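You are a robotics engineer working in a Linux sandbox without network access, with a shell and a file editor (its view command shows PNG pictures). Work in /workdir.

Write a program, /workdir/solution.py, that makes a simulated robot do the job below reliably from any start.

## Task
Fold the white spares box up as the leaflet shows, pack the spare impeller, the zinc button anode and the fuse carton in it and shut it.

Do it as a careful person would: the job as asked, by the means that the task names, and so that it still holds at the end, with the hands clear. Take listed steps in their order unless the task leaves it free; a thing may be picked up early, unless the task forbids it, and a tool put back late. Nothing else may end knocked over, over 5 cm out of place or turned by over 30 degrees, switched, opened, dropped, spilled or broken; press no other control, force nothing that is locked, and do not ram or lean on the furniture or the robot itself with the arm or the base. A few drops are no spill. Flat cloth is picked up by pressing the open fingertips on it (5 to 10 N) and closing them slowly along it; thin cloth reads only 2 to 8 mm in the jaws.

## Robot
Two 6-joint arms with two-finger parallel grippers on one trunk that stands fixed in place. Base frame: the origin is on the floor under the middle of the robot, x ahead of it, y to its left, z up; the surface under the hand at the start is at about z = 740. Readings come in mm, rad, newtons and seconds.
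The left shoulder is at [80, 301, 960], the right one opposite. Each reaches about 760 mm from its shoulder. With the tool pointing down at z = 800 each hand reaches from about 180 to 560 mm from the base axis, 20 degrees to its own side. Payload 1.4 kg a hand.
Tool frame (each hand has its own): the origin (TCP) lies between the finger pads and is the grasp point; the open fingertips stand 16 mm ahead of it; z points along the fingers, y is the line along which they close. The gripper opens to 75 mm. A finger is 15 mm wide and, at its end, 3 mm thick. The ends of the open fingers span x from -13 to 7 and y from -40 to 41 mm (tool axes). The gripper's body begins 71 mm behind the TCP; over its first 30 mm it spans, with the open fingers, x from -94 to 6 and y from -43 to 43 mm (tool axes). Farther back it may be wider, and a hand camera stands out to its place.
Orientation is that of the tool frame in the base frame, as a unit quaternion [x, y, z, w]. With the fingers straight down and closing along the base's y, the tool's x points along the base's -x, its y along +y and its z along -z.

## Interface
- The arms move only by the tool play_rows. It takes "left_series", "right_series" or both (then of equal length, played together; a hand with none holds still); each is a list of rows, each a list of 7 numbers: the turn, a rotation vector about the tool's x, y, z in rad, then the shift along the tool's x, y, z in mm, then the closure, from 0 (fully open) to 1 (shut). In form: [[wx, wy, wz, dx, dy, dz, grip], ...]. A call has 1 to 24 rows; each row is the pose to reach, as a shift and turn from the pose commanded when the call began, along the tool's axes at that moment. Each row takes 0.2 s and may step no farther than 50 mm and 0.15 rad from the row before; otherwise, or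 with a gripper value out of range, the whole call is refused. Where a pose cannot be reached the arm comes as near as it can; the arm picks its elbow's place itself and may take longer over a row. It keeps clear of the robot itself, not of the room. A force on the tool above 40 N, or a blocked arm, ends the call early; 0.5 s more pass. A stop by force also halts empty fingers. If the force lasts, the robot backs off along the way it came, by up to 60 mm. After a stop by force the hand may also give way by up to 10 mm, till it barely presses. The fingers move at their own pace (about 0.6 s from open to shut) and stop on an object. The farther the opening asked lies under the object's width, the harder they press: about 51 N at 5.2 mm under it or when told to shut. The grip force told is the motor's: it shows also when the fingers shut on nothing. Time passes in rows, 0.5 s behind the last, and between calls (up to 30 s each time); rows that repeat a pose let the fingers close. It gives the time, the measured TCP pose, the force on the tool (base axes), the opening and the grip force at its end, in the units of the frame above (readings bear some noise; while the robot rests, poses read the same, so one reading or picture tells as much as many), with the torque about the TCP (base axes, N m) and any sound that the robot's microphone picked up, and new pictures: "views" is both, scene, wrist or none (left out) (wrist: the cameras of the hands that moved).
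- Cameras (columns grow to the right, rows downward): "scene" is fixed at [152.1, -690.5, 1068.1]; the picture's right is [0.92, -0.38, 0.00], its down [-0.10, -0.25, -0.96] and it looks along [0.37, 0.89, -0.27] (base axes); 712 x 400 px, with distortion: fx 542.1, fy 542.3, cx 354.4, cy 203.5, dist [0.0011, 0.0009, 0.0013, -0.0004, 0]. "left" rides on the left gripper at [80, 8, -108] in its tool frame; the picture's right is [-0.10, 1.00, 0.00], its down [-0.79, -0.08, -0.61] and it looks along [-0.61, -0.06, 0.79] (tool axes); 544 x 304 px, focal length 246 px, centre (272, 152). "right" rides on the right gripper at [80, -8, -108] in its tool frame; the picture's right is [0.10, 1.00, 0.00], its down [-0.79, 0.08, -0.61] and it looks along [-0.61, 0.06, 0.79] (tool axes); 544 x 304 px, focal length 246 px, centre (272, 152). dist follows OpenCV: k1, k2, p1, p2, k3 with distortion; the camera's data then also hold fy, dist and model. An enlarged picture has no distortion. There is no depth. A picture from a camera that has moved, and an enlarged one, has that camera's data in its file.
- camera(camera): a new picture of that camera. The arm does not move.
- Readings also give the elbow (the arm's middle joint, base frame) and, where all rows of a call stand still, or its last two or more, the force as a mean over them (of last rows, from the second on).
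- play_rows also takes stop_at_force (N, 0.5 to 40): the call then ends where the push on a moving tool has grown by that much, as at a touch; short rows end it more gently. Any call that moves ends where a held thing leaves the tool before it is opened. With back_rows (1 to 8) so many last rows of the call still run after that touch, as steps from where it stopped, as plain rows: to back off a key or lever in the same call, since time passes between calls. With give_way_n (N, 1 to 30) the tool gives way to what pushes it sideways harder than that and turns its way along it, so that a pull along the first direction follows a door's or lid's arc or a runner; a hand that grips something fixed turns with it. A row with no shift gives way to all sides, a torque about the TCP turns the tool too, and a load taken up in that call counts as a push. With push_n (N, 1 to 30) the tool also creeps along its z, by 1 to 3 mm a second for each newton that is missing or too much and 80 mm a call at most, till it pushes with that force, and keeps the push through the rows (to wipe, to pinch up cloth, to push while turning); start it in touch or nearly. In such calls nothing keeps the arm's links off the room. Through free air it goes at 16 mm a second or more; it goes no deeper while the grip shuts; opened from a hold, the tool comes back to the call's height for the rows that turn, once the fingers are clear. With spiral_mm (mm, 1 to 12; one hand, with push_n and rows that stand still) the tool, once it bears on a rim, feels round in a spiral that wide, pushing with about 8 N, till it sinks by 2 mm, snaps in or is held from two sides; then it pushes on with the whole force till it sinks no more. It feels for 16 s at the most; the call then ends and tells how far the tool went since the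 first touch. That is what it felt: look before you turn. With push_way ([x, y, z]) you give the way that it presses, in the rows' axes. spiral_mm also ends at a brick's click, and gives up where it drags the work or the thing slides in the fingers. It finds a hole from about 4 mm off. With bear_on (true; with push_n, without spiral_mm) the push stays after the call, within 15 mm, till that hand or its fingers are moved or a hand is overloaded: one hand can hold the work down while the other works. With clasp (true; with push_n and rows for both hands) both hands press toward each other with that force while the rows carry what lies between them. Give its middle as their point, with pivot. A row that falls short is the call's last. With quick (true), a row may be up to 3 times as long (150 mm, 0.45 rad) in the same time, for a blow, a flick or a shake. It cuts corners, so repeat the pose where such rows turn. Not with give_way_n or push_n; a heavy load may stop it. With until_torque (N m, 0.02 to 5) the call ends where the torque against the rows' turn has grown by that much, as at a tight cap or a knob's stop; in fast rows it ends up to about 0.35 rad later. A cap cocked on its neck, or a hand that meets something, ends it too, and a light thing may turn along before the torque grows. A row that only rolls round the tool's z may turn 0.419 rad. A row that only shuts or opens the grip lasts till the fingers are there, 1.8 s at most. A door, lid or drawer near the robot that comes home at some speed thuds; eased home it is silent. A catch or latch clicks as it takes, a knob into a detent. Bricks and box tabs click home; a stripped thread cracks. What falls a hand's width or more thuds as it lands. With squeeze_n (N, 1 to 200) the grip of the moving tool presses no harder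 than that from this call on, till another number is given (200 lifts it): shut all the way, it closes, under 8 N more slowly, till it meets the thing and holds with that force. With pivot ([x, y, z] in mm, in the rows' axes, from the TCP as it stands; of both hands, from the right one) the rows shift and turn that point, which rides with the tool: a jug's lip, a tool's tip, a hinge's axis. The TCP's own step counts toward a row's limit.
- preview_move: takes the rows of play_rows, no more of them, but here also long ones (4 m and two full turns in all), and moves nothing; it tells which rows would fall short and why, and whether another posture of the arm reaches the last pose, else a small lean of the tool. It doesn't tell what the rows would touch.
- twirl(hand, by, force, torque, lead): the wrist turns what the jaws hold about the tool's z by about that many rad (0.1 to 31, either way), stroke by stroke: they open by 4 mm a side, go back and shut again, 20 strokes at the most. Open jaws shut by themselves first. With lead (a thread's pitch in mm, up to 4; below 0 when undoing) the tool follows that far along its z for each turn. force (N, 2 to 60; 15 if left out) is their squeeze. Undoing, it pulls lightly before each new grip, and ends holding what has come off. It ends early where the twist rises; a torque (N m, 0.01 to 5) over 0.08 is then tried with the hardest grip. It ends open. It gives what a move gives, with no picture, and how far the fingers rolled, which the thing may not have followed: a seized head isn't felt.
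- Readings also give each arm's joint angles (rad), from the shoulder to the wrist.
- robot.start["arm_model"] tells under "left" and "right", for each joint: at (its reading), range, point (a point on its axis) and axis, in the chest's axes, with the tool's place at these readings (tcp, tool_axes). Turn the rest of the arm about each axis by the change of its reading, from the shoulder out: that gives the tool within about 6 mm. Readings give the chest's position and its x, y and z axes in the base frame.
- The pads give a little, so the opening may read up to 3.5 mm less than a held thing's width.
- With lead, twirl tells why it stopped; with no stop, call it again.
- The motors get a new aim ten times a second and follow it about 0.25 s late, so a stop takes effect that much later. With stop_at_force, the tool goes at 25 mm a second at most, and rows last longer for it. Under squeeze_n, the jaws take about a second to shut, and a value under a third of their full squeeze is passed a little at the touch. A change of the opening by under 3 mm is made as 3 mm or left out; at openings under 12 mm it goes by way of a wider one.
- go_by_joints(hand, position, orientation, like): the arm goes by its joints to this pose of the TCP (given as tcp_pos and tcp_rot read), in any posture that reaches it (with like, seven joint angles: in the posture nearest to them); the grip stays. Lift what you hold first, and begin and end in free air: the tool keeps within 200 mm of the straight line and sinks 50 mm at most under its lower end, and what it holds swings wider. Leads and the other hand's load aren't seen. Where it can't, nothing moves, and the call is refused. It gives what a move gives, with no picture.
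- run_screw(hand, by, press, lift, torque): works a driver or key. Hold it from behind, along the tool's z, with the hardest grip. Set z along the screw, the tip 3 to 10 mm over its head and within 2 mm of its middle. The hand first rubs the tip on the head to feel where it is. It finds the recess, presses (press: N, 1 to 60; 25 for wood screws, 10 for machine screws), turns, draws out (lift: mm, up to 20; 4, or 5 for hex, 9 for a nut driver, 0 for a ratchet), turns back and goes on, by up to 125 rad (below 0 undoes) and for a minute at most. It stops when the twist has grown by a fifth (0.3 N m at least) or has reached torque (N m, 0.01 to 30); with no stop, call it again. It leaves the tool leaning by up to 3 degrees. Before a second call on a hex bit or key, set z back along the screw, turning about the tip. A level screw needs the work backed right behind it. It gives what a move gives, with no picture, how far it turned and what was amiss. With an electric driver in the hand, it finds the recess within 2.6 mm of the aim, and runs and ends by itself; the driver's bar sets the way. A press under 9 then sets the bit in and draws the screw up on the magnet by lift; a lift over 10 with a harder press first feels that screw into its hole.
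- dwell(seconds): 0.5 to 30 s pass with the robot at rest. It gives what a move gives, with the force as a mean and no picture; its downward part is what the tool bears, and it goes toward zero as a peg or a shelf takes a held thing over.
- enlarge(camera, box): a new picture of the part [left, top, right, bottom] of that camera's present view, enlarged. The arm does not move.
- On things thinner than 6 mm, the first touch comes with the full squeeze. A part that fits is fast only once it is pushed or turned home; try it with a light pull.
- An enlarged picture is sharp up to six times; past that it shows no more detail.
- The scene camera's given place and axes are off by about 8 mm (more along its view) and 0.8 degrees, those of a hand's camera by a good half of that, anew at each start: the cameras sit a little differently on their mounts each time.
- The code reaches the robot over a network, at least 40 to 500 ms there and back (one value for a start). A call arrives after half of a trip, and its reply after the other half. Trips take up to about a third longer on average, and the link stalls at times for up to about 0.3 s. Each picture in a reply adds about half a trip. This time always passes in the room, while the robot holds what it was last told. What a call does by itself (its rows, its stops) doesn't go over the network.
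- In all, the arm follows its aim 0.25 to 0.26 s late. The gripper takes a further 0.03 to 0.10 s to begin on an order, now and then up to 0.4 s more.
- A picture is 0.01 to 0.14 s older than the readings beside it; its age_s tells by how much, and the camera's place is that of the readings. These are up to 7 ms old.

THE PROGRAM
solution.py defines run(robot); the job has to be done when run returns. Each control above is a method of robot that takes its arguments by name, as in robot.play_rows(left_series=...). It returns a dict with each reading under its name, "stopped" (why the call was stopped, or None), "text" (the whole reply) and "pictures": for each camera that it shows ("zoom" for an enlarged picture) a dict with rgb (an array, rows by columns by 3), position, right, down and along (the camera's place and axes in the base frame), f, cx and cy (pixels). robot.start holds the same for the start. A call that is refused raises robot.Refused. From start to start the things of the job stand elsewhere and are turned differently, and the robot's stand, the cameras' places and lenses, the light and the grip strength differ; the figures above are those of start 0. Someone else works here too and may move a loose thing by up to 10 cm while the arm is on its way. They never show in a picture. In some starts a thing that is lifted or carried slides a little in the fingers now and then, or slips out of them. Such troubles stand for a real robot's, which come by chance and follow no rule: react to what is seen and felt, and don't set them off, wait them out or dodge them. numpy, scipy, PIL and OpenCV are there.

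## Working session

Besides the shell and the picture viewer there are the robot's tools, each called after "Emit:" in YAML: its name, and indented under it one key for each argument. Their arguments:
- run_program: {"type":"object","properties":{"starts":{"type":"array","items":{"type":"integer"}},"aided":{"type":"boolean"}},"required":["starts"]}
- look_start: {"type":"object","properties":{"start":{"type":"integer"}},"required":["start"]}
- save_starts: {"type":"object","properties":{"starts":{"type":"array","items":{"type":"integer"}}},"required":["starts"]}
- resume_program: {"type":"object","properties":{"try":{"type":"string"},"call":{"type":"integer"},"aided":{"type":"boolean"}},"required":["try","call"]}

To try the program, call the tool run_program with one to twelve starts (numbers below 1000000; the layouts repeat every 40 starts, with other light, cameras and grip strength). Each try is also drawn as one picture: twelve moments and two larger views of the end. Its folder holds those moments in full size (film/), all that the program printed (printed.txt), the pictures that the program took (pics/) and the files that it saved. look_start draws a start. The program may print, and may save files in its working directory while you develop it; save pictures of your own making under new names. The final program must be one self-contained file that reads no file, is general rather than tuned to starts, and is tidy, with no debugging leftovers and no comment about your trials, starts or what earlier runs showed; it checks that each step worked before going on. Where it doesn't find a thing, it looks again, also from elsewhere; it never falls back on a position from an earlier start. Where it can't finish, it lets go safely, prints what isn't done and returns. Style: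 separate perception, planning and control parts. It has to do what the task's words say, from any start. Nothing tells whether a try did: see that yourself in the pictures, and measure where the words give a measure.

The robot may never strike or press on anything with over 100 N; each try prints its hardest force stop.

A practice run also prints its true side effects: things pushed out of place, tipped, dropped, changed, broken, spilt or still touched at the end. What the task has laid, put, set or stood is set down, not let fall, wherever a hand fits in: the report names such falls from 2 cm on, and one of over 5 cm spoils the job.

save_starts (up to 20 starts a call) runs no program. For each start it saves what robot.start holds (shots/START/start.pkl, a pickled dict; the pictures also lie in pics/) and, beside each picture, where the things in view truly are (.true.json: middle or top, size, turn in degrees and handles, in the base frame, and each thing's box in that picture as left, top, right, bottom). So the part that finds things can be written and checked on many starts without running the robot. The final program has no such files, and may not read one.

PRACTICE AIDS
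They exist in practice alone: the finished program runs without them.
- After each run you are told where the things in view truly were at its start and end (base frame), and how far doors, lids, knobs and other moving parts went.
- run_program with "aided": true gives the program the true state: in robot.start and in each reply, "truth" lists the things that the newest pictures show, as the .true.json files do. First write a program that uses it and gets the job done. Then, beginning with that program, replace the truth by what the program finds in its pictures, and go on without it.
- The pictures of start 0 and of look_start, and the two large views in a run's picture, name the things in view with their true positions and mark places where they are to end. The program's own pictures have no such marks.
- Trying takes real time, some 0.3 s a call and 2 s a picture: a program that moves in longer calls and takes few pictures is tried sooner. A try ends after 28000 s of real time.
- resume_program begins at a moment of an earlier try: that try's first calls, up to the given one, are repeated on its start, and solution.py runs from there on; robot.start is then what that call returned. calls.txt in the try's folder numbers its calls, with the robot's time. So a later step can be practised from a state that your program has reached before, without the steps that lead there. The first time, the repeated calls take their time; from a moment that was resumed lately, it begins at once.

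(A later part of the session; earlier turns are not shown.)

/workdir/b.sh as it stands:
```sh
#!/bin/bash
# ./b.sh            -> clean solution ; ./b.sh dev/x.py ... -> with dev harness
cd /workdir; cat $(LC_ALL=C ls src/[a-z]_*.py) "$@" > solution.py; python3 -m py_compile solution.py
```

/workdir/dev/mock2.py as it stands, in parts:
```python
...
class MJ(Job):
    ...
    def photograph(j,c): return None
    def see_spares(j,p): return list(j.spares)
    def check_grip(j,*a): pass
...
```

```bash
cd /workdir && sed -i 's/def see_spares(j,p): /def see_spares(j,p,*x): /' dev/mock2.py && echo "RESUME=[('077_start138',9)]; TRIES=2; UNTIL=11" > dev/r.py && ./b.sh dev/h.py dev/r.py && cat dev/lib.py | head -40 && cat src/e_planb.py
```

```text
import sys,pickle,json,glob,os,numpy as np,cv2
_G={'__name__':'sol'}; exec(compile(''.join(open(f).read() for f in sorted(glob.glob('/workdir/src/[a-z]_*.py'))),'src','exec'),_G); globals().update({k:v for k,v in _G.items() if not k.startswith('__')})
np.set_printoptions(precision=2,suppress=True,linewidth=200)
def start(s): return pickle.load(open(f'/workdir/shots/{s}/start.pkl','rb'))
def things(s):
    T={}
    for f in glob.glob(f'/workdir/shots/{s}/pics/*.true.json'):
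        for t in json.load(open(f))['things']: T[t['name'].replace('white spares box','').strip()]=t
    return T
def loadpic(f):
    c=json.load(open(f.replace('.png','.json'))); c['rgb']=cv2.imread(f)[:,:,::-1]; return Picture(c,os.path.basename(f)[4:-4])
import types as _t,gzip
_m=_t.ModuleType('sol'); _m.__dict__.update(_G); sys.modules['sol']=_m
class Truth: pass
_m.Truth=Truth
for _k,_v in list(_G.items()):
    if isinstance(_v,type) and not _v.__module__.startswith(('scipy','numpy')): _v.__module__='sol'
def stage(run,k): return pickle.load(gzip.open(f'/workdir/runs/{run}/stage{k:02d}.pkl.gz'))
def rec(f): return pickle.load(gzip.open(f))


# ----- The strokes of each step ----------------------------------------------

SHUT, OPEN = 1.0, 0.0
NO_PUSH = np.zeros(3)
SIDEWAYS, ALL_WAYS = (1, 1, 0), (1, 1, 1)
KEEP = 0.6  # the part of its deepest fold that a crease keeps once it has been held
HOLD_TIME = 14.0
BENT_EAR = 18.0  # an ear that is bent more than this keeps its side from folding
ONE_PLY, DOUBLE_WALL = (1.0, 9.0), (5.5, 15.0)  # what the jaws read on them


def closure(width):
    return float(np.clip(1 - width / OPENING, 0, 1))


class Aim:
    """What a hand is to do: its true pose, the force its tip exerts, and its closure."""

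    def __init__(self, T, push=NO_PUSH, grip=None):
        self.T, self.push, self.grip = T, np.asarray(push, float), grip


def as_aim(aim):
    return aim if isinstance(aim, Aim) else Aim(aim)


# ways: {hand: aims}; step: mm a row; free: a way through free air; reads: what the jaws must read afterwards;
# hold: seconds to wait then; insist: push on along these axes till the hands have got there, and keep that up.
Stroke = collections.namedtuple("Stroke", "ways step free squeeze reads hold insist", defaults=(30.0, False, None, None, 0.0, None))


class Script:
    """The strokes of one step for a hand, and the angles at which they leave the creases if all goes well, or if not."""

    def __init__(self, hand, result=(), mishap=()):
        self.hand, self.result, self.mishap, self.strokes = hand, dict(result), dict(mishap), []

    def reach(self, T, grip, by=25.0):
        self.strokes.append(Stroke({self.hand: [Aim(backed(T, by), grip=grip)]}, free=True))
        if by:
            self.move([T], 15)

    def move(self, aims, step=30.0, helper=None, **options):
        ways = {hand: list(map(as_aim, way)) for hand, way in ((self.hand, aims), (opposite(self.hand), helper)) if way}
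        self.strokes.append(Stroke(ways, step, **options))

    def pinch(self, T, squeeze, before=()):
        self.move([*before, Aim(T, grip=closure(13)), T, Aim(T, grip=SHUT), T, T, T], 12, squeeze=squeeze, reads=ONE_PLY)

    def poses(self):
        """Every (hand, pose, opening) that the script names."""
        grips = dict.fromkeys(HANDS, SHUT)
        for stroke in self.strokes:
            for hand, aims in stroke.ways.items():
                for aim in aims:
                    grips[hand] = grips[hand] if aim.grip is None else aim.grip
                    yield hand, aim.T, OPENING * (1 - grips[hand])


def hold_floor(box, hand, v, lean, force):
    """Shut fingertips press the card down, so far from the middle toward the hand's own end."""
    own = 1 if hand == box.front_hand else -1
    T = placed(box.tilt(own * box.v, 0, lean * own), (6, 0, 16), box.spot(0, own * v, CARD))
    script = Script(hand)
    script.reach(shifted(T, 8 * Z), SHUT)
    script.move([T, Aim(T, -force * Z)], 5)
    return script


def raise_side(box, sign, force=4.0):
    """Lift the flat front ear by the friction of a pad on its edge, take hold of it and swing the side up."""
    side, ear = "side" + ends(sign), "front ear" + ends(sign)
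    out, v, width, top = sign * box.place[:3, 0], box.v, 40.0, 140.0
    inward = -20 if sign == box.far else 20
    first = box.tilt(-box.u, inward, 8)
    pad = (6 * np.sign(-first[2, 0]), width / 2 * np.sign(first[:, 1] @ v), 16)

    def at_edge(r, angle, lean):
        hinge = carry(box.place, (sign * 124, -EAR_HINGE, 0))
        return placed(box.tilt(-box.u, inward, lean), pad, hinge + r * (cosd(angle) * v + sind(angle) * Z))

    def held(angle, bend, torque=0.0, least=-13.0):
        prefer = unit(-Z + np.tan(np.radians(np.interp(angle, [0, 90], [20, 12]))) * out - 0.3 * v)
        normal = box.panel(ear, **{side: angle, ear: max(bend, least)})[:3, 2]
        z = unit(prefer - normal * (prefer @ normal))
        point = carry(box.panel(ear, **{side: angle, ear: bend}), (sign * 128, -119, CARD / 2))
        arm = point - carry(box.place, (sign * HALF_X, 0, CARD / 2))
        arm -= v * (arm @ v)
        return Aim(placed(axes(z, box.far * np.cross(normal, z)), (0, 0, 6), point), torque * turn(sign * v, -10) @ np.cross(sign * v, arm) / (arm @ arm))

    script, start = Script(box.front_hand, {side: 77.0, ear: 0.0}, {ear: 35.0}), at_edge(EAR + 9, 0, 8)
    begin, bent = box.angles[side], box.angles[ear]
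    if bent > BENT_EAR:
        T = held(begin, bent, least=50).T
        script.reach(backed(T, 35), closure(width))
        script.pinch(held(begin, 60).T, 20, [T])
    else:
        script.reach(shifted(start, 10 * Z), closure(width))
        script.move([shifted(start, 3 * Z), Aim(start, -2 * Z), Aim(at_edge(EAR, 0, 8), -2 * Z - v),
                     Aim(at_edge(EAR - 2, 0, 8), -2 * Z - force * v)], 5)
        script.move([Aim(at_edge(EAR - 3, k, 8 - k / 2), -force * (cosd(k) * v + sind(k) * Z)
                         + min(0.05 * k, 1) * (cosd(k) * Z - sind(k) * v)) for k in range(4, 33, 4)], 4)
        script.move([at_edge(EAR, 32, -8), at_edge(EAR + 14, 28, 0), at_edge(EAR + 14, 10, 25)], 8)
        script.move([shifted(at_edge(r, 0, 30), 1.5 * Z) for r in (EAR + 12, EAR - 5)]
                    + [at_edge(r, k, 30) for r, k in ((52, 5), (50, 15), (47, 28), (43, 45), (40, 60))], 5)
        script.pinch(held(0, 60).T, 20)
    script.move([held(k, 60, np.interp(k, [0, 20, 50], [0, 260, 380])) for k in range(10, 81, 10) if k > min(begin, 75)], 8, reads=ONE_PLY)
    script.move([held(85, k, 130) for k in (45, 30, 15, 0, -5)], 8)
    script.move([held(k, np.interp(k, [110, 155], [-3, -25]), 180) for k in np.linspace(95, top, 5)], 8, reads=ONE_PLY, hold=HOLD_TIME)
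    T = held(87, 0).T
    script.move([held(k, np.interp(k, [110, 155], [0, -25])) for k in (128, 115, 100)] + [T, Aim(T, grip=closure(26)), T, backed(T, 45)], 12)
    return script


def press_side(box, sign, top=153.0):
    """Bend a raised side far inward with a fingertip, so that it stays upright when let go."""
    side, out, rot = "side" + ends(sign), sign * box.place[:3, 0], box.tilt(box.v, 0, 25)

    def pressing(angle, torque=0.0, radius=42.0):
        beyond = (WALL if angle < 90 else radius) * cosd(angle) + 4.5 * sind(angle)
        point = box.spot(0, 40, CARD / 2 + radius * sind(angle) - CARD / 2 * cosd(angle)) + (HALF_X + beyond) * out
        inward = cosd(max(angle, 90)) * Z - sind(max(angle, 90)) * out
        return Aim(placed(rot, (6, 0, 16), point), torque / radius * unit(inward - 0.2 * Z * (angle > 115)))

    script, begin = Script(box.front_hand, {side: 88.0, "front ear" + ends(sign): -12.0, "back ear" + ends(sign): -12.0}), box.angles[side]
    script.reach(shifted(pressing(begin).T, 14 * out), SHUT)
    script.move([pressing(k, np.interp(k, [begin, 130, 136, 148], [0, 190, 220, 380])) for k in np.linspace(begin, top, 11)], 8, hold=HOLD_TIME)
    script.move([pressing(k) for k in np.linspace(top - 8, 85, 5)] + [shifted(pressing(85).T, 10 * out + k * Z) for k in (0, 30)], 10)
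    return script


def fold_ear(box, end, sign, width=34.0, top=146.0):
    """Take an ear of a standing side from above and roll it in."""
    side, ear, along = "side" + ends(sign), f"{end} ear{ends(sign)}", -1 if end == "front" else 1

    def held(angle):
        P = box.panel(ear, **{side: 89, ear: max(angle, 0 if sign == box.far else 25)})
        point = carry(box.panel(ear, **{side: 89, ear: angle}), (sign * 140, along * (EAR_HINGE + 43), CARD / 2))
        return placed(axes(-sign * P[:3, 0], P[:3, 1] * along * sign * box.far) @ turn(Y, -10 * (sign == box.far)), (0, 0, 6), point)

    script, begin, rest = Script(box.front_hand if end == "front" else box.lid_hand, {ear: KEEP * top}), box.angles[ear], KEEP * top
    script.reach(backed(held(begin), 35), closure(width))
    script.pinch(held(max(begin, 30)), 25, [held(begin)])
    script.move([held(k) for k in np.linspace(max(begin, 30), top, 12)[1:]], 10, reads=ONE_PLY, hold=HOLD_TIME)
    T = held(rest)
    script.move([held(k) for k in np.linspace(top, rest, 6)[1:]] + [Aim(T, grip=closure(20)), T, backed(T, 40)], 10)
    return script


def on_arc(box, end, radius, angle, lean, width=40.0, outer=True, pitch=0.0):
    """The pose with the outer or inner fingertip on an arc about the front (1) or back (-1) wall's crease."""
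    rot = box.tilt(-box.u, pitch, lean * end)
    tip = (np.clip(-pitch, -6, 6), (width / 2 if outer else -width / 2 - 3) * np.sign(rot[:, 1] @ box.v) * end, 16)
    return placed(rot, tip, box.spot(0, end * (HALF_Y + radius * cosd(angle)), radius * sind(angle)))


def raise_front(box, bite=12.0):
    """Lift the flat front end by the friction of a pad's corner on its edge, slip that finger under it and crease the front wall."""
    def pad(radius, angle, lean, inward=0.0, down=0.0):
        pitch = np.interp(angle, [20, 45], [-16, 0])
        return Aim(on_arc(box, 1, radius, angle, lean, pitch=pitch), -inward * box.v - down * Z)

    length = WALL + WALL_TOP + INNER
    script, start = Script(box.front_hand, {"front": 38.0}), pad(length + 9, 0, 8).T
    script.reach(shifted(start, 10 * Z), closure(40))
    script.move([shifted(start, 3 * Z)] + [pad(length + beyond, 0, 8, *push) for beyond, *push in
                                           ((9, 0, 2), (0, 1, 2), (-1, 3, 2), (-1, 3, bite), (-2, 4, bite), (-2, 4, 2))], 5)
    script.move([pad(length - 3, k, 8, 4) for k in (0, 3, 6, 9, 12, 12)], 5)
    script.move([pad(length - 3, 12, lean, 6.5) for lean in (15, 22, 29, 29, 36, 36)] + [pad(96, 15, 38, 3.5)], 5)
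    script.move([pad(*k) for k in ((96, 25, 36, 3), (96, 35, 28, 2.5), (96, 45, 22, 2), (95, 55, 20, 2), (92, 65, 20, 2), (92, 86, 20, 2))], 6)
    script.move([pad(95, k, 20) for k in (75, 60, 45)] + [shifted(pad(95, 42, 20).T, 50 * Z)], 10)
    return script


def astride(box, inner, outer, z, lean=0.0, down=0.0, inward=0.0):
    """The fingers astride the front wall, with their pads at these places along v."""
    rot = box.tilt(-box.u, 0, lean)
    tip = (0, (inner - outer) / 2 * np.sign(rot[:, 1] @ box.v), 16)
    return Aim(placed(rot, tip, box.spot(0, inner, z)), -down * Z - inward * box.v, closure(outer - inner))


def roll_over(box):
    """Stand the front wall up, and with the inner finger roll the wall top and the inner wall over, into the box."""
    def behind(angle, width=OPENING, lean=45, down=0.0):
        return Aim(on_arc(box, 1, 46, angle, lean, width), -down * Z - 2 * box.v, closure(width))

    script, begin = Script(box.front_hand, {"front": 89.0, "top": 96.0, "inner": 62.0}), box.angles["front"]
    parts = [((55, 115, 97, 20, 2, 2.5), (42, 102, 86, 15, 4, 2), (34, 94, 73, 10, 5.5, 1), (31, 88, 63, 5, 6), (31, 86, 55, 5, 7)),
             ((31, 84, 48, 5, 8), (33, 82, 40, 5, 8), (37, 80, 32, 5, 6)), ((40, 79, 22, 3, 4), (42, 79, 10, 0, 1), (50, 79, 10))]
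    if box.angles["top"] + box.angles["inner"] < 45:
        rise = [on_arc(box, 1, r, k, 25, 60, False) for r, k in ((150, begin + 4), (130, begin - 11), (100, begin - 5), (100, 55), (102, 75))]
        script.reach(rise[0], closure(60))
        script.move(rise[1:] + [astride(box, 72, 132, 102, 25, 0, 2)], 10, squeeze=40)
    else:
        script.reach(behind(max(begin - 12, 6)).T, OPEN, 45)
        script.move([behind(k) for k in np.linspace(begin, 87, 5)], 8, squeeze=40)
        script.move([behind(87, *k) for k in ((62, 45, 1), (55, 35, 3), (52, 25, 5), (51, 15, 6)) for _ in range(2)], 5)
        del parts[0]
    for part in parts:
        script.move([astride(box, *k) for k in part for _ in range(2)], 5)
    return script


def straddle_wall(box):
    script = Script(box.front_hand)
    script.reach(astride(box, 40, 86, 10).T, closure(46), 65)
    return script


def squeeze_wall(box):
    """Squeeze the double wall at its foot, so that the inner wall's tabs come over their slots."""
    script, T = Script(box.front_hand, {"front": 90.0, "top": 76.0, "inner": 104.0}), astride(box, 66, 78, 9).T
    script.move([Aim(T, grip=closure(26))] * 3 + [Aim(T, -2 * Z)] * 2 + [Aim(T, grip=SHUT)] * 6, squeeze=200, hold=4)
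    return script


def rub_wall_down(box, force):
    """Lightly shut fingers slide down the double wall and draw the tabs into their slots."""
    script, (high, middle, low) = Script(box.front_hand), (astride(box, 66, 78, z).T for z in (18, 11, 7))
    script.move([Aim(middle, grip=closure(26))] * 4 + [high] * 2 + [Aim(high, grip=SHUT)] * 8, squeeze=12, reads=DOUBLE_WALL)
    script.move([Aim(middle, -force / 2 * Z)] + [Aim(low, -force * Z)] * 4 + [middle], 4)
    return script


def leave_wall(box):
    script, T = Script(box.front_hand), astride(box, 66, 78, 11).T
    script.move([Aim(T, grip=closure(26))] * 4 + [shifted(T, 65 * Z)], 12)
    return script


def press_wall_top(box):
    script = Script(box.front_hand, {"front": 90.0, "top": 90.0, "inner": 89.0})
    T = placed(box.tilt(box.v), TIP, box.spot(0, 70, 57))
    script.reach(shifted(T, 10 * Z), SHUT)
    script.move([Aim(T, -f * Z) for f in (3, 8, 14, 20, 26) for _ in range(2)], 5, hold=3)
    script.move([T, shifted(T, 40 * Z)], 10)
    return script


def front_grip(box, tipped=0.0):
    """The pose that has the front wall between the pads, with the tray tipped forward by so much."""
    T = placed(box.tilt(-box.u), TIP, box.spot(0, 73.2, 22))
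    return about(box.spot(0, 78, 0), turn(np.cross(Z, box.v), tipped)) @ T


def hold_front(box):
    script, T = Script(box.front_hand), front_grip(box)
    script.reach(T, closure(32), 55)
    script.move([Aim(T, grip=SHUT), T, T, T, Aim(T, -8 * Z)], squeeze=200, reads=DOUBLE_WALL)
    return script


def raise_lid(box):
    """Tip the tray so that a finger gets under the lid's end, take hold of it and crease the back wall."""
    def held(back, lid):
        P = box.panel("lid", back=back, lid=lid)
        return placed(axes(-P[:3, 1], -box.u), TIP, carry(P, (0, HALF_Y + WALL + LID - 18, CARD / 2)))

    def under(radius, angle):
        return on_arc(box, -1, radius, angle, 45, 70)

    script = Script(box.lid_hand, {"back": 39.0, "lid": 5.0, "flap": -4.0})
    script.reach(under(285, 3), closure(70))
    script.move([], 5, [Aim(front_grip(box, k), -4 * Z) for k in (3, 6)])
    script.move([under(260, 2.5), under(222, 3)], 10)
    script.move([], 5, [Aim(front_grip(box, k), -8 * Z) for k in (3, -1)])
    script.move([under(*k) for k in ((220, 10), (216, 20), (210, 30), (205, 38), (178, 39))], 12)
    script.pinch(held(33, 12), 200)
    script.move([held(k, np.interp(k, [33, 60], [12, 0])) for k in np.linspace(40, 94, 9)], 12, reads=ONE_PLY, hold=HOLD_TIME)
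    T = held(41, 20)
    script.move([held(*k) for k in ((80, 8), (70, 22), (58, 38), (50, 52), (48, 52), (44, 35))]
                + [T, Aim(T, grip=closure(30)), T, backed(T, 85)], 20)
    return script


def fold_wing(box, sign, top=152.0):
    wing, rest = "wing" + ends(sign), 0.59 * top
    slant, least = (5, 0) if sign == box.far else (15, 22)

    def held(angle):
        P = box.panel(wing, **{wing: max(angle, least)})
        rot = axes(-cosd(slant) * P[:3, 1] - sind(slant) * sign * P[:3, 0], -sign * P[:3, 0])
        return placed(rot, (0, 0, 6), carry(box.panel(wing, **{wing: angle}), (sign * (WING_HINGE + 36), 241, CARD / 2)))

    script, begin = Script(box.lid_hand, {wing: rest}), box.angles[wing]
    script.reach(backed(held(begin), 25), closure(34), 15)
    script.pinch(held(max(begin, least)), 200, [held(begin)])
    script.move([held(k) for k in np.linspace(max(begin, least), top, 13)[1:]], 10, reads=ONE_PLY, hold=HOLD_TIME)
    T = held(rest)
    script.move([held(k) for k in np.linspace(top, rest, 6)[1:]] + [Aim(T, grip=closure(22)), T, backed(T, 45)], 10)
    return script


def fold_flap(box, top=125.0, slant=22.0):
    """Roll the flap over; the lid is lowered meanwhile to keep the wrist within its range."""
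    back, lid, begin, rest = box.angles["back"], box.angles["lid"], box.angles["flap"], 0.59 * top

    def held(angle, rise=None):
        rise = np.interp(angle, [0, 40, 80, 100, 115, 130], [1, 0.96, 0.8, 0.64, 0.5, 0.4]) if rise is None else rise
        P = box.panel("flap", back=back * rise, lid=lid * rise, flap=angle)
        rot = axes(-cosd(slant) * P[:3, 1] + sind(slant) * box.u, -box.u)
        return placed(rot, (0, 0, 6), carry(P, (0, HALF_Y + WALL + LID + 26, CARD / 2)))

    script, T = Script(box.lid_hand, {"flap": rest, "back": 24.0, "lid": 15.0}), held(begin, 1)
    script.reach(backed(T, 25), closure(34), 15)
    script.pinch(T, 200, [T])
    script.move([held(k) for k in np.linspace(begin, top, 13)[1:]], 10, reads=ONE_PLY, hold=HOLD_TIME)
    T = held(rest, 0.9)
    script.move([held(k) for k in np.linspace(top, rest, 6)[1:-1]] + [T, Aim(T, grip=closure(26)), T, backed(T, 45)], 10)
    return script


def on_lid(box, back, lid, s, force=0.0, ahead=0.0, off=0.0, width=OPENING):
    """The front one of the fingertips on the outside of the lid, so far from its crease."""
    P, rot = box.panel("lid", back=back, lid=lid), box.tilt(-box.u, 0, -min(48, 190 - back - lid))
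    tip = (0, (width / 2 + 1.5) * np.sign(rot[:, 1] @ box.v), 16)
    return Aim(placed(rot, tip, carry(P, (0, HALF_Y + WALL + s, -off))), force * P[:3, 2] + ahead * box.v, closure(width))


def from_front(box, point, lean=32.0):
    """The pose with the back of the shut fingertips at this point, from the front."""
    rot = box.tilt(-box.u, 0, lean)
    return placed(rot, (0, -3 * np.sign(rot[:, 1] @ box.v), 16), point)


def on_flap(box, lid, flap, r, force=0.0, off=0.0):
    """Shut fingertips on the outside of the flap, so far from its crease."""
    P = box.panel("flap", back=90, lid=lid, flap=flap)
    return Aim(from_front(box, carry(P, (0, HALF_Y + WALL + LID + r, -off))), force * P[:3, 2], SHUT)


def stop_in_front(box):
    """Fingertips on the table before the front wall keep the box from sliding."""
    script, T = Script(box.front_hand), from_front(box, box.spot(0, 81, 4), 40)
    script.reach(shifted(T, 10 * box.v + 8 * Z), SHUT)
    script.move([shifted(T, 2 * Z), Aim(T, -6 * Z)], 4)
    return script


def crease_lid(box):
    """Shut fingertips bring the lid over and keep it there for a while, so that it stands upright afterwards."""
    def pushing(back, lid, force=0.0, off=0.0):
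        return on_lid(box, back, lid, 122, force, off=off, width=0)

    script, begin = Script(box.lid_hand, {"back": 50.0, "lid": 36.0}), np.array([box.angles["back"], box.angles["lid"]])
    upright = np.array([90, max(begin[1] + 4, 20)])
    script.reach(pushing(*begin, off=14).T, SHUT)
    script.move([pushing(*k) for k in np.linspace((*begin, 0), (*upright, 1.5), 6)[1:]], 10)
    script.move([pushing(*k) for k in np.linspace((*upright, 1.5), (90, 68, 2.5), 6)[1:]], 8, hold=HOLD_TIME)
    script.move([pushing(*k) for k in ((88, 52, 1), (70, 44), (50, 36), (50, 36, 0, 16))] + [backed(on_lid(box, 50, 36, 62, off=16).T, 25)], 12)
    return script


def over_hinge(box, lid, force, ahead=0.0):
    """The open fingers astride the lid's crease: one presses the lid, the other holds the back wall; ahead is their push together."""
    s = (OPENING + 1.5) * cosd(100 - lid) / cosd(90 - lid) - 1.5
    return on_lid(box, 90, lid, s, force, max(0.0, ahead - force * cosd(lid)))


def straddle_lid(box):
    script, begin = Script(box.lid_hand, {"back": 90.0, "lid": 62.0}), (box.angles["back"], box.angles["lid"])
    script.reach(on_lid(box, *begin, 62, off=16).T, OPEN)
    script.move([on_lid(box, *k) for k in np.linspace((*begin, 62, 0, 0), (90, 52, 62, 1.5, 1), 6)], 6)
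    script.move([over_hinge(box, 57, 1.8, 2), over_hinge(box, 62, 2.2, 2)], 5)
    return script


def leave_stop(box):
    script, T = Script(box.front_hand), from_front(box, box.spot(0, 81, 4), 40)
    script.move([T, shifted(T, 25 * box.v + 15 * Z), shifted(on_flap(box, 62, 66, 32, off=10).T, 15 * box.v)], 10)
    return script


def tuck_flap(box, more=0.0):
    """One hand bends the flap in, while the other lowers the lid till the flap is behind the inner wall."""
    script = Script(box.front_hand, {"back": 90.0, "lid": 79.0, "flap": 100.0})
    script.move([on_flap(box, 62, 76, 30, off=6)], 6, [over_hinge(box, 62, 2.2, 2)], insist=ALL_WAYS)
    for lid, flap, r, on_the_flap, on_the_lid, insist in (
            (62, 88, 30, 1.5, 1.5, None), (62, 102, 30, 2.5, 2.1, None), (62, 116, 30, 3.3, 3.6, ALL_WAYS), (67, 116, 30, 3.3, 4.2, ALL_WAYS),
            (73, 114, 30, 3.3, 4.8, None), (79, 109, 26, 3.3, 5.2, None)):
        force = on_the_flap + more * (flap > 105)
        script.move([on_flap(box, lid, flap, r, force)] * 2, 4, [over_hinge(box, lid, on_the_lid, max(2, force))], insist=insist)
    return script


def press_lid(box, force):
    """Shut fingertips on the front of the level lid."""
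    return Aim(placed(box.tilt(-box.u, 0, 25), TIP, box.spot(0, 48, WALL + CARD)), -force * Z, SHUT)


def onto_lid(box):
    """The hand that has tucked the flap in comes up onto the lid."""
    script, T = Script(box.front_hand, {"back": 89.0, "lid": 86.0, "flap": 90.0}), on_flap(box, 79, 100, 22).T
    out = shifted(backed(T, 15), 8 * box.v)
    script.move([T, out, shifted(out, 25 * Z), shifted(press_lid(box, 0).T, 30 * Z), shifted(press_lid(box, 0).T, 10 * Z)], 6,
                [over_hinge(box, k, 5, 2) for k in (80, 83, 85)])
    return script
```

```bash
cd /workdir && (timeout 500 python3 dev/mock2.py 20 18 22 23 24 25 > /tmp/m1.txt 2>&1 & timeout 500 python3 dev/mock2.py 26 27 30 31 32 33 > /tmp/m2.txt 2>&1; wait; cat /tmp/m1.txt /tmp/m2.txt)
```

```text
A try failed, as the anode had to be moved first
20 ok 14s c255 t386,20=24 c[,431,-268]>[,500,-400] a[224,421]>[300,480] {'3:arm': -16, '4:arm': -36, '5:arm': -30, '6:arm': -11, '7:arm': -20, '8:arm': -11, '9:arm': -25, '11:arm': -36, '12:arm': -17}
18 ok 12s c242 t400,40=24 c[,312,-291]>[,520,-380] {'3:arm': -18, '4:arm': -36, '5:arm': -30, '6:arm': -11, '7:arm': -20, '8:arm': -11, '9:arm': -25, '11:arm': -36, '12:arm': -17}
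22 ok 16s c244 t400,-40=24 i[378,263]>[500,380] {'3:arm': -18, '4:arm': -30, '5:arm': -36, '6:arm': -11, '7:arm': -25, '8:arm': -11, '9:arm': -20, '11:arm': -36, '12:arm': -17}
23 ok 14s c235 t400,20=24 {'3:arm': -15, '4:arm': -36, '5:arm': -30, '6:arm': -11, '7:arm': -20, '8:arm': -11, '9:arm': -25, '11:arm': -36, '12:arm': -17}
24 ok 16s c256 t400,20=24 c[597,-87]>[,600,-200] {'3:arm': -15, '4:arm': -36, '5:arm': -30, '6:arm': -11, '7:arm': -20, '8:arm': -11, '9:arm': -25, '11:arm': -36, '12:arm': -17}
25 ok 16s c246 t400,40=24 c[,408,-232]>[,460,-520] {'3:arm': -17, '4:arm': -36, '5:arm': -30, '6:arm': -14, '7:arm': -20, '8:arm': -11, '9:arm': -25, '10:arm': -8, '11:arm': -36, '12:arm': -17}
26 ok 16s c257 t400,40=24 c[,348,-158]>[,520,-340] {'3:arm': -18, '4:arm': -36, '5:arm': -30, '6:arm': -11, '7:arm': -20, '8:arm': -11, '9:arm': -25, '11:arm': -36, '12:arm': -17}
27 ok 14s c244 t400,40=24 c[,305,-253]>[,520,-420] {'3:arm': -18, '4:arm': -36, '5:arm': -30, '6:arm': -11, '7:arm': -20, '8:arm': -11, '9:arm': -25, '11:arm': -36, '12:arm': -17}
30 ok 14s c242 t400,40=24 a[309,287]>[360,380] {'3:arm': -18, '4:arm': -36, '5:arm': -30, '6:arm': -11, '7:arm': -20, '8:arm': -11, '9:arm': -25, '11:arm': -36, '12:arm': -17}
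31 ok 15s c256 t386,20=24 c[,383,-241]>[,580,-200] {'3:arm': -16, '4:arm': -36, '5:arm': -30, '6:arm': -11, '7:arm': -20, '8:arm': -11, '9:arm': -25, '11:arm': -36, '12:arm': -17}
32 ok 15s c243 t386,46=23 a[533,167]>[500,360] {'3:arm': -17, '4:arm': -36, '5:arm': -30, '6:arm': -14, '7:arm': -20, '8:arm': -11, '9:arm': -25, '10:arm': -9, '11:arm': -36, '12:arm': -17}
33 ok 15s c246 t400,40=24 c[,398,-371]>[,520,-380] {'3:arm': -18, '4:arm': -36, '5:arm': -30, '6:arm': -11, '7:arm': -20, '8:arm': -11, '9:arm': -25, '11:arm': -36, '12:arm': -17}
```

Emit:
resume_program:
  try: "077_start138"
  call: 260
  aided: true

```text
start 138: the program ran to its end; ended at 894 s after 43 calls; force stops 0; side effects: spares box is still touched; picture: runs/082_start138/film.png
truly, at the start (base frame, mm): white spares box middle [362.0, 74.0, 741.0], turned -154.0 degrees; spare impeller middle [548.0, 431.0, 751.0], turned 5.0 degrees; white spares box inside top [363.0, 72.0, 743.0], turned -154.0 degrees; zinc button anode middle [349.0, 401.0, 750.0], turned -58.0 degrees; fuse carton middle [312.0, -291.0, 750.0], turned 34.0 degrees; white spares box right back ear middle [296.0, -72.0, 741.0], turned to 0.0 degrees (shut 90.0, open 0.0); white spares box right side middle [251.0, 21.0, 741.0], turned to 0.0 degrees (shut 90.0, open 0.0); white spares box right lid wing middle [349.0, -159.0, 741.0], turned to 0.0 degrees (shut 90.0, open 0.0); white spares box back wall middle [407.0, -19.0, 741.0], turned to -0.0 degrees (shut 90.0, open 0.0); white spares box inner wall middle [292.0, 220.0, 741.0], turned to -0.0 degrees (shut 90.0, open 0.0); white spares box wall top middle [305.0, 194.0, 741.0], turned to -0.0 degrees (shut 90.0, open 0.0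); white spares box lid middle [449.0, -108.0, 741.0], turned to 0.0 degrees (shut 90.0, open 0.0); white spares box front wall middle [318.0, 167.0, 741.0], turned to -0.0 degrees (shut 90.0, open 0.0); white spares box right front ear middle [207.0, 113.0, 741.0], turned to -0.0 degrees (shut 90.0, open 0.0); white spares box left front ear middle [429.0, 219.0, 741.0], turned to -0.0 degrees (shut 90.0, open 0.0); white spares box lid flap middle [490.0, -192.0, 741.0], turned to 0.0 degrees (shut 90.0, open 0.0)
truly, at the end (base frame, mm): white spares box middle [411.0, 37.0, 741.0], turned -179.0 degrees; spare impeller middle [548.0, 431.0, 751.0], turned 5.0 degrees; white spares box inside top [411.0, 35.0, 743.0], turned -179.0 degrees; zinc button anode middle [349.0, 401.0, 750.0], turned -58.0 degrees; fuse carton middle [320.0, -474.0, 750.0], turned -37.0 degrees; white spares box back wall middle [413.0, -66.0, 741.0], turned to 0.2 degrees (shut 90.0, open 0.0); white spares box right back ear middle [344.0, -39.0, 769.0], turned to 87.5 degrees (shut 90.0, open 0.0); white spares box left back ear middle [481.0, -37.0, 769.0], turned to 86.7 degrees (shut 90.0, open 0.0); white spares box right front ear middle [342.0, 111.0, 769.0], turned to 86.4 degrees (shut 90.0, open 0.0); white spares box right side middle [313.0, 35.0, 768.0], turned to 87.3 degrees (shut 90.0, open 0.0); white spares box left side middle [509.0, 38.0, 768.0], turned to 87.8 degrees (shut 90.0, open 0.0); white spares box lid middle [414.0, -164.0, 742.0], turned to -0.2 degrees (shut 90.0, open 0.0); white spares box front wall middle [410.0, 140.0, 741.0], turned to -0.0 degrees (shut 90.0, open 0.0); white spares box wall top middle [409.0, 170.0, 742.0], turned to 0.1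 degrees (shut 90.0, open 0.0); white spares box left front ear middle [478.0, 113.0, 769.0], turned to 86.6 degrees (shut 90.0, open 0.0); white spares box inner wall middle [409.0, 199.0, 742.0], turned to 0.3 degrees (shut 90.0, open 0.0)
truly, parts that move: white spares box right back ear turns from 90 (shut) to 0 (open) degrees: 0 at the start, 0 to 87.6 on the way, 87.5 at the end; white spares box right side turns from 90 (shut) to 0 (open) degrees: 0 at the start, 0 to 87.4 on the way, 87.3 at the end; white spares box right lid wing turns from 90 (shut) to 0 (open) degrees: 0 at the start, 0 to 0.3 on the way, 0.3 at the end; white spares box back wall turns from 90 (shut) to 0 (open) degrees: -0 at the start, -0.1 to 0.2 on the way, 0.2 at the end; white spares box inner wall turns from 90 (shut) to 0 (open) degrees: -0 at the start, -0.1 to 4.7 on the way, 0.3 at the end; white spares box wall top turns from 90 (shut) to 0 (open) degrees: -0 at the start, -0 to 5.4 on the way, 0.1 at the end; white spares box lid turns from 90 (shut) to 0 (open) degrees: 0 at the start, -0.2 to 0 on the way, -0.2 at the end; white spares box front wall turns from 90 (shut) to 0 (open) degrees: -0 at the start, -0 to 8.9 on the way, -0 at the end
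A try failed, as the card does not stay folded
A try failed, as the card does not stay folded
FAILED raise the front wall 303 Trouble('all tries have failed')
```

```bash
cd /workdir && cat runs/082_start138/log.txt | cut -c1-220 | head -80; ls runs | tail -8; grep -h variant runs/08[01]*/log.txt runs/07[89]*/log.txt | cut -c1-200
```

```text
resumed /workdir/runs/077_start138/stage09.pkl.gz
  sites tray (400,40,180.0)=24 | lid (358,20,180.0)=24 | wing+ (456,140,180.0)=24 | wing- (456,140,168.0)=24 | flap (456,140,-174.0)=24 | shut (414,100,-174.0)=24
STAGE 10 raise the front wall call 260 clock 772 14:04:56
  script hold_floor 261-266 w0.0
   hold reads [ 1.2  2.1 18.3] -> [ 1.2  2.1 18.3] push [  0.   0. -22.]
  look 268 l1 (398,35,-179.7) mis 0.93 d0.9 f=0 [1s] err(0.2,0.3,0.1) f:0/0
  script raise_front 268-278 w40.0
  look 280 l1 (397,34,-179.8) mis 0.82 d0.8 f=-2 [3s] err(1.7,-0.0,-0.0) f:-2/-0
  PRINT A try failed, as the card does not stay folded
  look 285 l1 (397,33,179.9) mis 0.75 d0.7 f=0 [2s] err(1.3,0.8,-0.3) f:0/-0
  script hold_floor 285-290 w0.0
   hold reads [ 0.3  2.1 19.2] -> [ 0.3  2.1 19.2] push [  0.   0. -22.]
  look 292 l1 (397,33,-180.0) mis 1.01 d0.9 f=0 [1s] err(1.1,0.8,-0.2) f:0/0
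  script raise_front 292-301 w40.0
  look 303 l1 (396,32,179.9) mis 0.78 d0.8 f=-2 [3s] err(2.3,1.3,-0.3) f:-2/-0
  PRINT A try failed, as the card does not stay folded
  PRINT FAILED raise the front wall 303 Trouble('all tries have failed')
FAILED raise the front wall Traceback (most recent call last):
  File "solution.py", line 2838, in run
    log(f"STAGE {k} {what} call {r.calls} clock {job.arms.reply['clock']:.0f} {time.strftime('%H:%M:%S')}"); job.persist(action,TRIES)
                                                                                                             ~~~~~~~~~~~^^^^^^^^^^^^^^
  File "solution.py", line 2455, in persist
    raise Trouble("all tries have failed")
sol.Trouble: all tries have failed

077_start138
077_start139
077_start140
078_start138
079_start138
080_start138
081_start138
082_start138
variant 8 2 0 3 f6.3 s15 N6.5 | f6.4 s15 N4.7 | f6.5 s15 N3.2 | f6.5 s15 N2.4 | f6.5 s15 N1.6 | f6.4 s15 N0.9
variant 8 15 0 3 f6.0 s14 N6.3 | f6.3 s15 N4.5 | f6.4 s15 N3.1 | f6.4 s15 N2.3 | f6.5 s15 N1.3 | f6.4 s15 N0.6
variant 3 15 0 3 f5.7 s13 N6.2 | f5.8 s13 N4.4 | f6.1 s13 N3.0 | f6.2 s13 N2.2 | f-0.0 s2 N0.7
variant 3 15 0 15 f5.8 s13 N6.2 | f5.8 s13 N4.2 | f5.7 s13 N2.8 | f5.6 s13 N1.7 | f5.5 s13 N0.9 | f-0.0 s2 N0.1
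variant 8 2 0 -8 f6.1 s14 N6.1 | f6.2 s14 N4.3 | f6.1 s14 N2.9 | f5.7 s14 N2.0 | f5.6 s14 N1.1 | f-0.0 s2 N0.5
variant 8 15 20 3 f5.8 s13 N5.7 | f6.5 s14 N3.9 | f6.8 s14 N2.7 | f6.8 s14 N1.8 | f0.1 s2 N0.8
variant 8 15 20 15 f6.0 s14 N5.8 | f6.2 s14 N4.0 | f6.5 s14 N2.6 | f6.6 s14 N1.7 | f6.5 s14 N0.9 | f-0.0 s2 N0.4
variant 14 15 20 14 f6.3 s13 N6.2 | f7.0 s14 N4.3 | f7.7 s15 N3.0 | f7.2 s15 N2.1 | f7.3 s15 N1.2 | f7.0 s14 N0.5
variant 20 15 20 20 f6.5 s14 N6.0 | f6.8 s14 N4.1 | f6.9 s14 N2.9 | f7.4 s15 N2.1 | f6.5 s14 N1.0 | f0.1 s2 N0.3
variant 5 25 20 5 f-0.0 s0 N0.4
variant 8 2 0 7 L8 f7.5 s19 N6.6 | L15 f7.1 s19 N6.6 | L22 f7.1 s19 N6.9 | L29 f6.1 s18 N6.5 | L36 f0.0 s0 N3.3
variant 8 2 0 4 L8 f7.9 s17 N3.6 | L15 f7.8 s20 N6.6 | L22 f7.6 s19 N6.7 | L29 f6.9 s19 N6.2 | L36 f0.2 s1 N2.5
variant 8 12 0 7 L8 f8.0 s18 N6.1 | L15 f7.7 s19 N6.2 | L22 f7.7 s20 N6.1 | L29 f9.0 s21 N5.6 | L36 f13.5 s29 N2.5 | L43 f13.6 s29 N1.1
variant 8 12 0 4 L8 f8.5 s18 N3.2 | L15 f8.1 s20 N5.9 | L22 f8.4 s21 N6.0 | L29 f8.9 s21 N5.6 | L36 f12.5 s27 N3.0 | L43 f13.3 s28 N1.4
variant 3 2 0 4 L3 f8.0 s16 N3.2 | L15 f7.4 s18 N6.2 | L22 f7.2 s18 N6.3 | L29 f6.9 s18 N6.0 | L36 f0.0 s1 N1.0
variant 3 12 0 4 L3 f7.8 s17 N2.9 | L15 f7.6 s19 N6.0 | L22 f7.6 s19 N6.1 | L29 f7.2 s18 N5.7 | L36 f-0.0 s1 N0.8
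variant 14 2 0 4 L14 f8.0 s17 N3.3 | L15 f7.8 s18 N5.8 | L22 f7.6 s20 N6.1 | L29 f7.3 s19 N5.8 | L36 f0.0 s0 N1.1
variant 14 12 0 4 L14 f8.1 s17 N3.2 | L15 f7.9 s18 N5.8 | L22 f7.6 s19 N6.0 | L29 f7.2 s18 N5.6 | L36 f-0.0 s1 N0.8
variant 8 2 20 4 L8 f7.9 s16 N3.0 | L15 f7.9 s18 N5.7 | L22 f6.6 s18 N5.9 | L29 f10.8 s24 N3.9 | L36 f12.4 s26 N2.9 | L43 f12.7 s27 N1.3
variant 8 12 20 4 L8 f8.2 s17 N3.0 | L15 f8.1 s19 N5.4 | L22 f9.0 s21 N5.4 | L29 f10.8 s24 N3.7 | L36 f12.3 s26 N2.6 | L43 f12.4 s26 N1.4
variant 14 12 20 4 L14 f8.5 s18 N3.1 | L15 f8.5 s20 N5.6 | L22 f8.3 s20 N5.5 | L29 f10.1 s23 N4.1 | L36 f11.9 s25 N2.5 | L43 f12.6 s26 N1.2
variant 8 12 -20 4 L8 f8.2 s17 N2.5 | L15 f8.0 s19 N5.4 | L22 f8.1 s20 N5.6 | L29 f10.1 s23 N3.6 | L36 f11.2 s24 N2.6 | L43 f11.5 s24 N1.8
variant 8 2 0 0
variant 0 2 0 0
variant -4 2 0 0
variant 3 6 0 0
variant 0 6 0 0
variant 0 3 10 0
variant 0 3 -10 0
variant -3 3 15 0
variant 5 3 15 0
```

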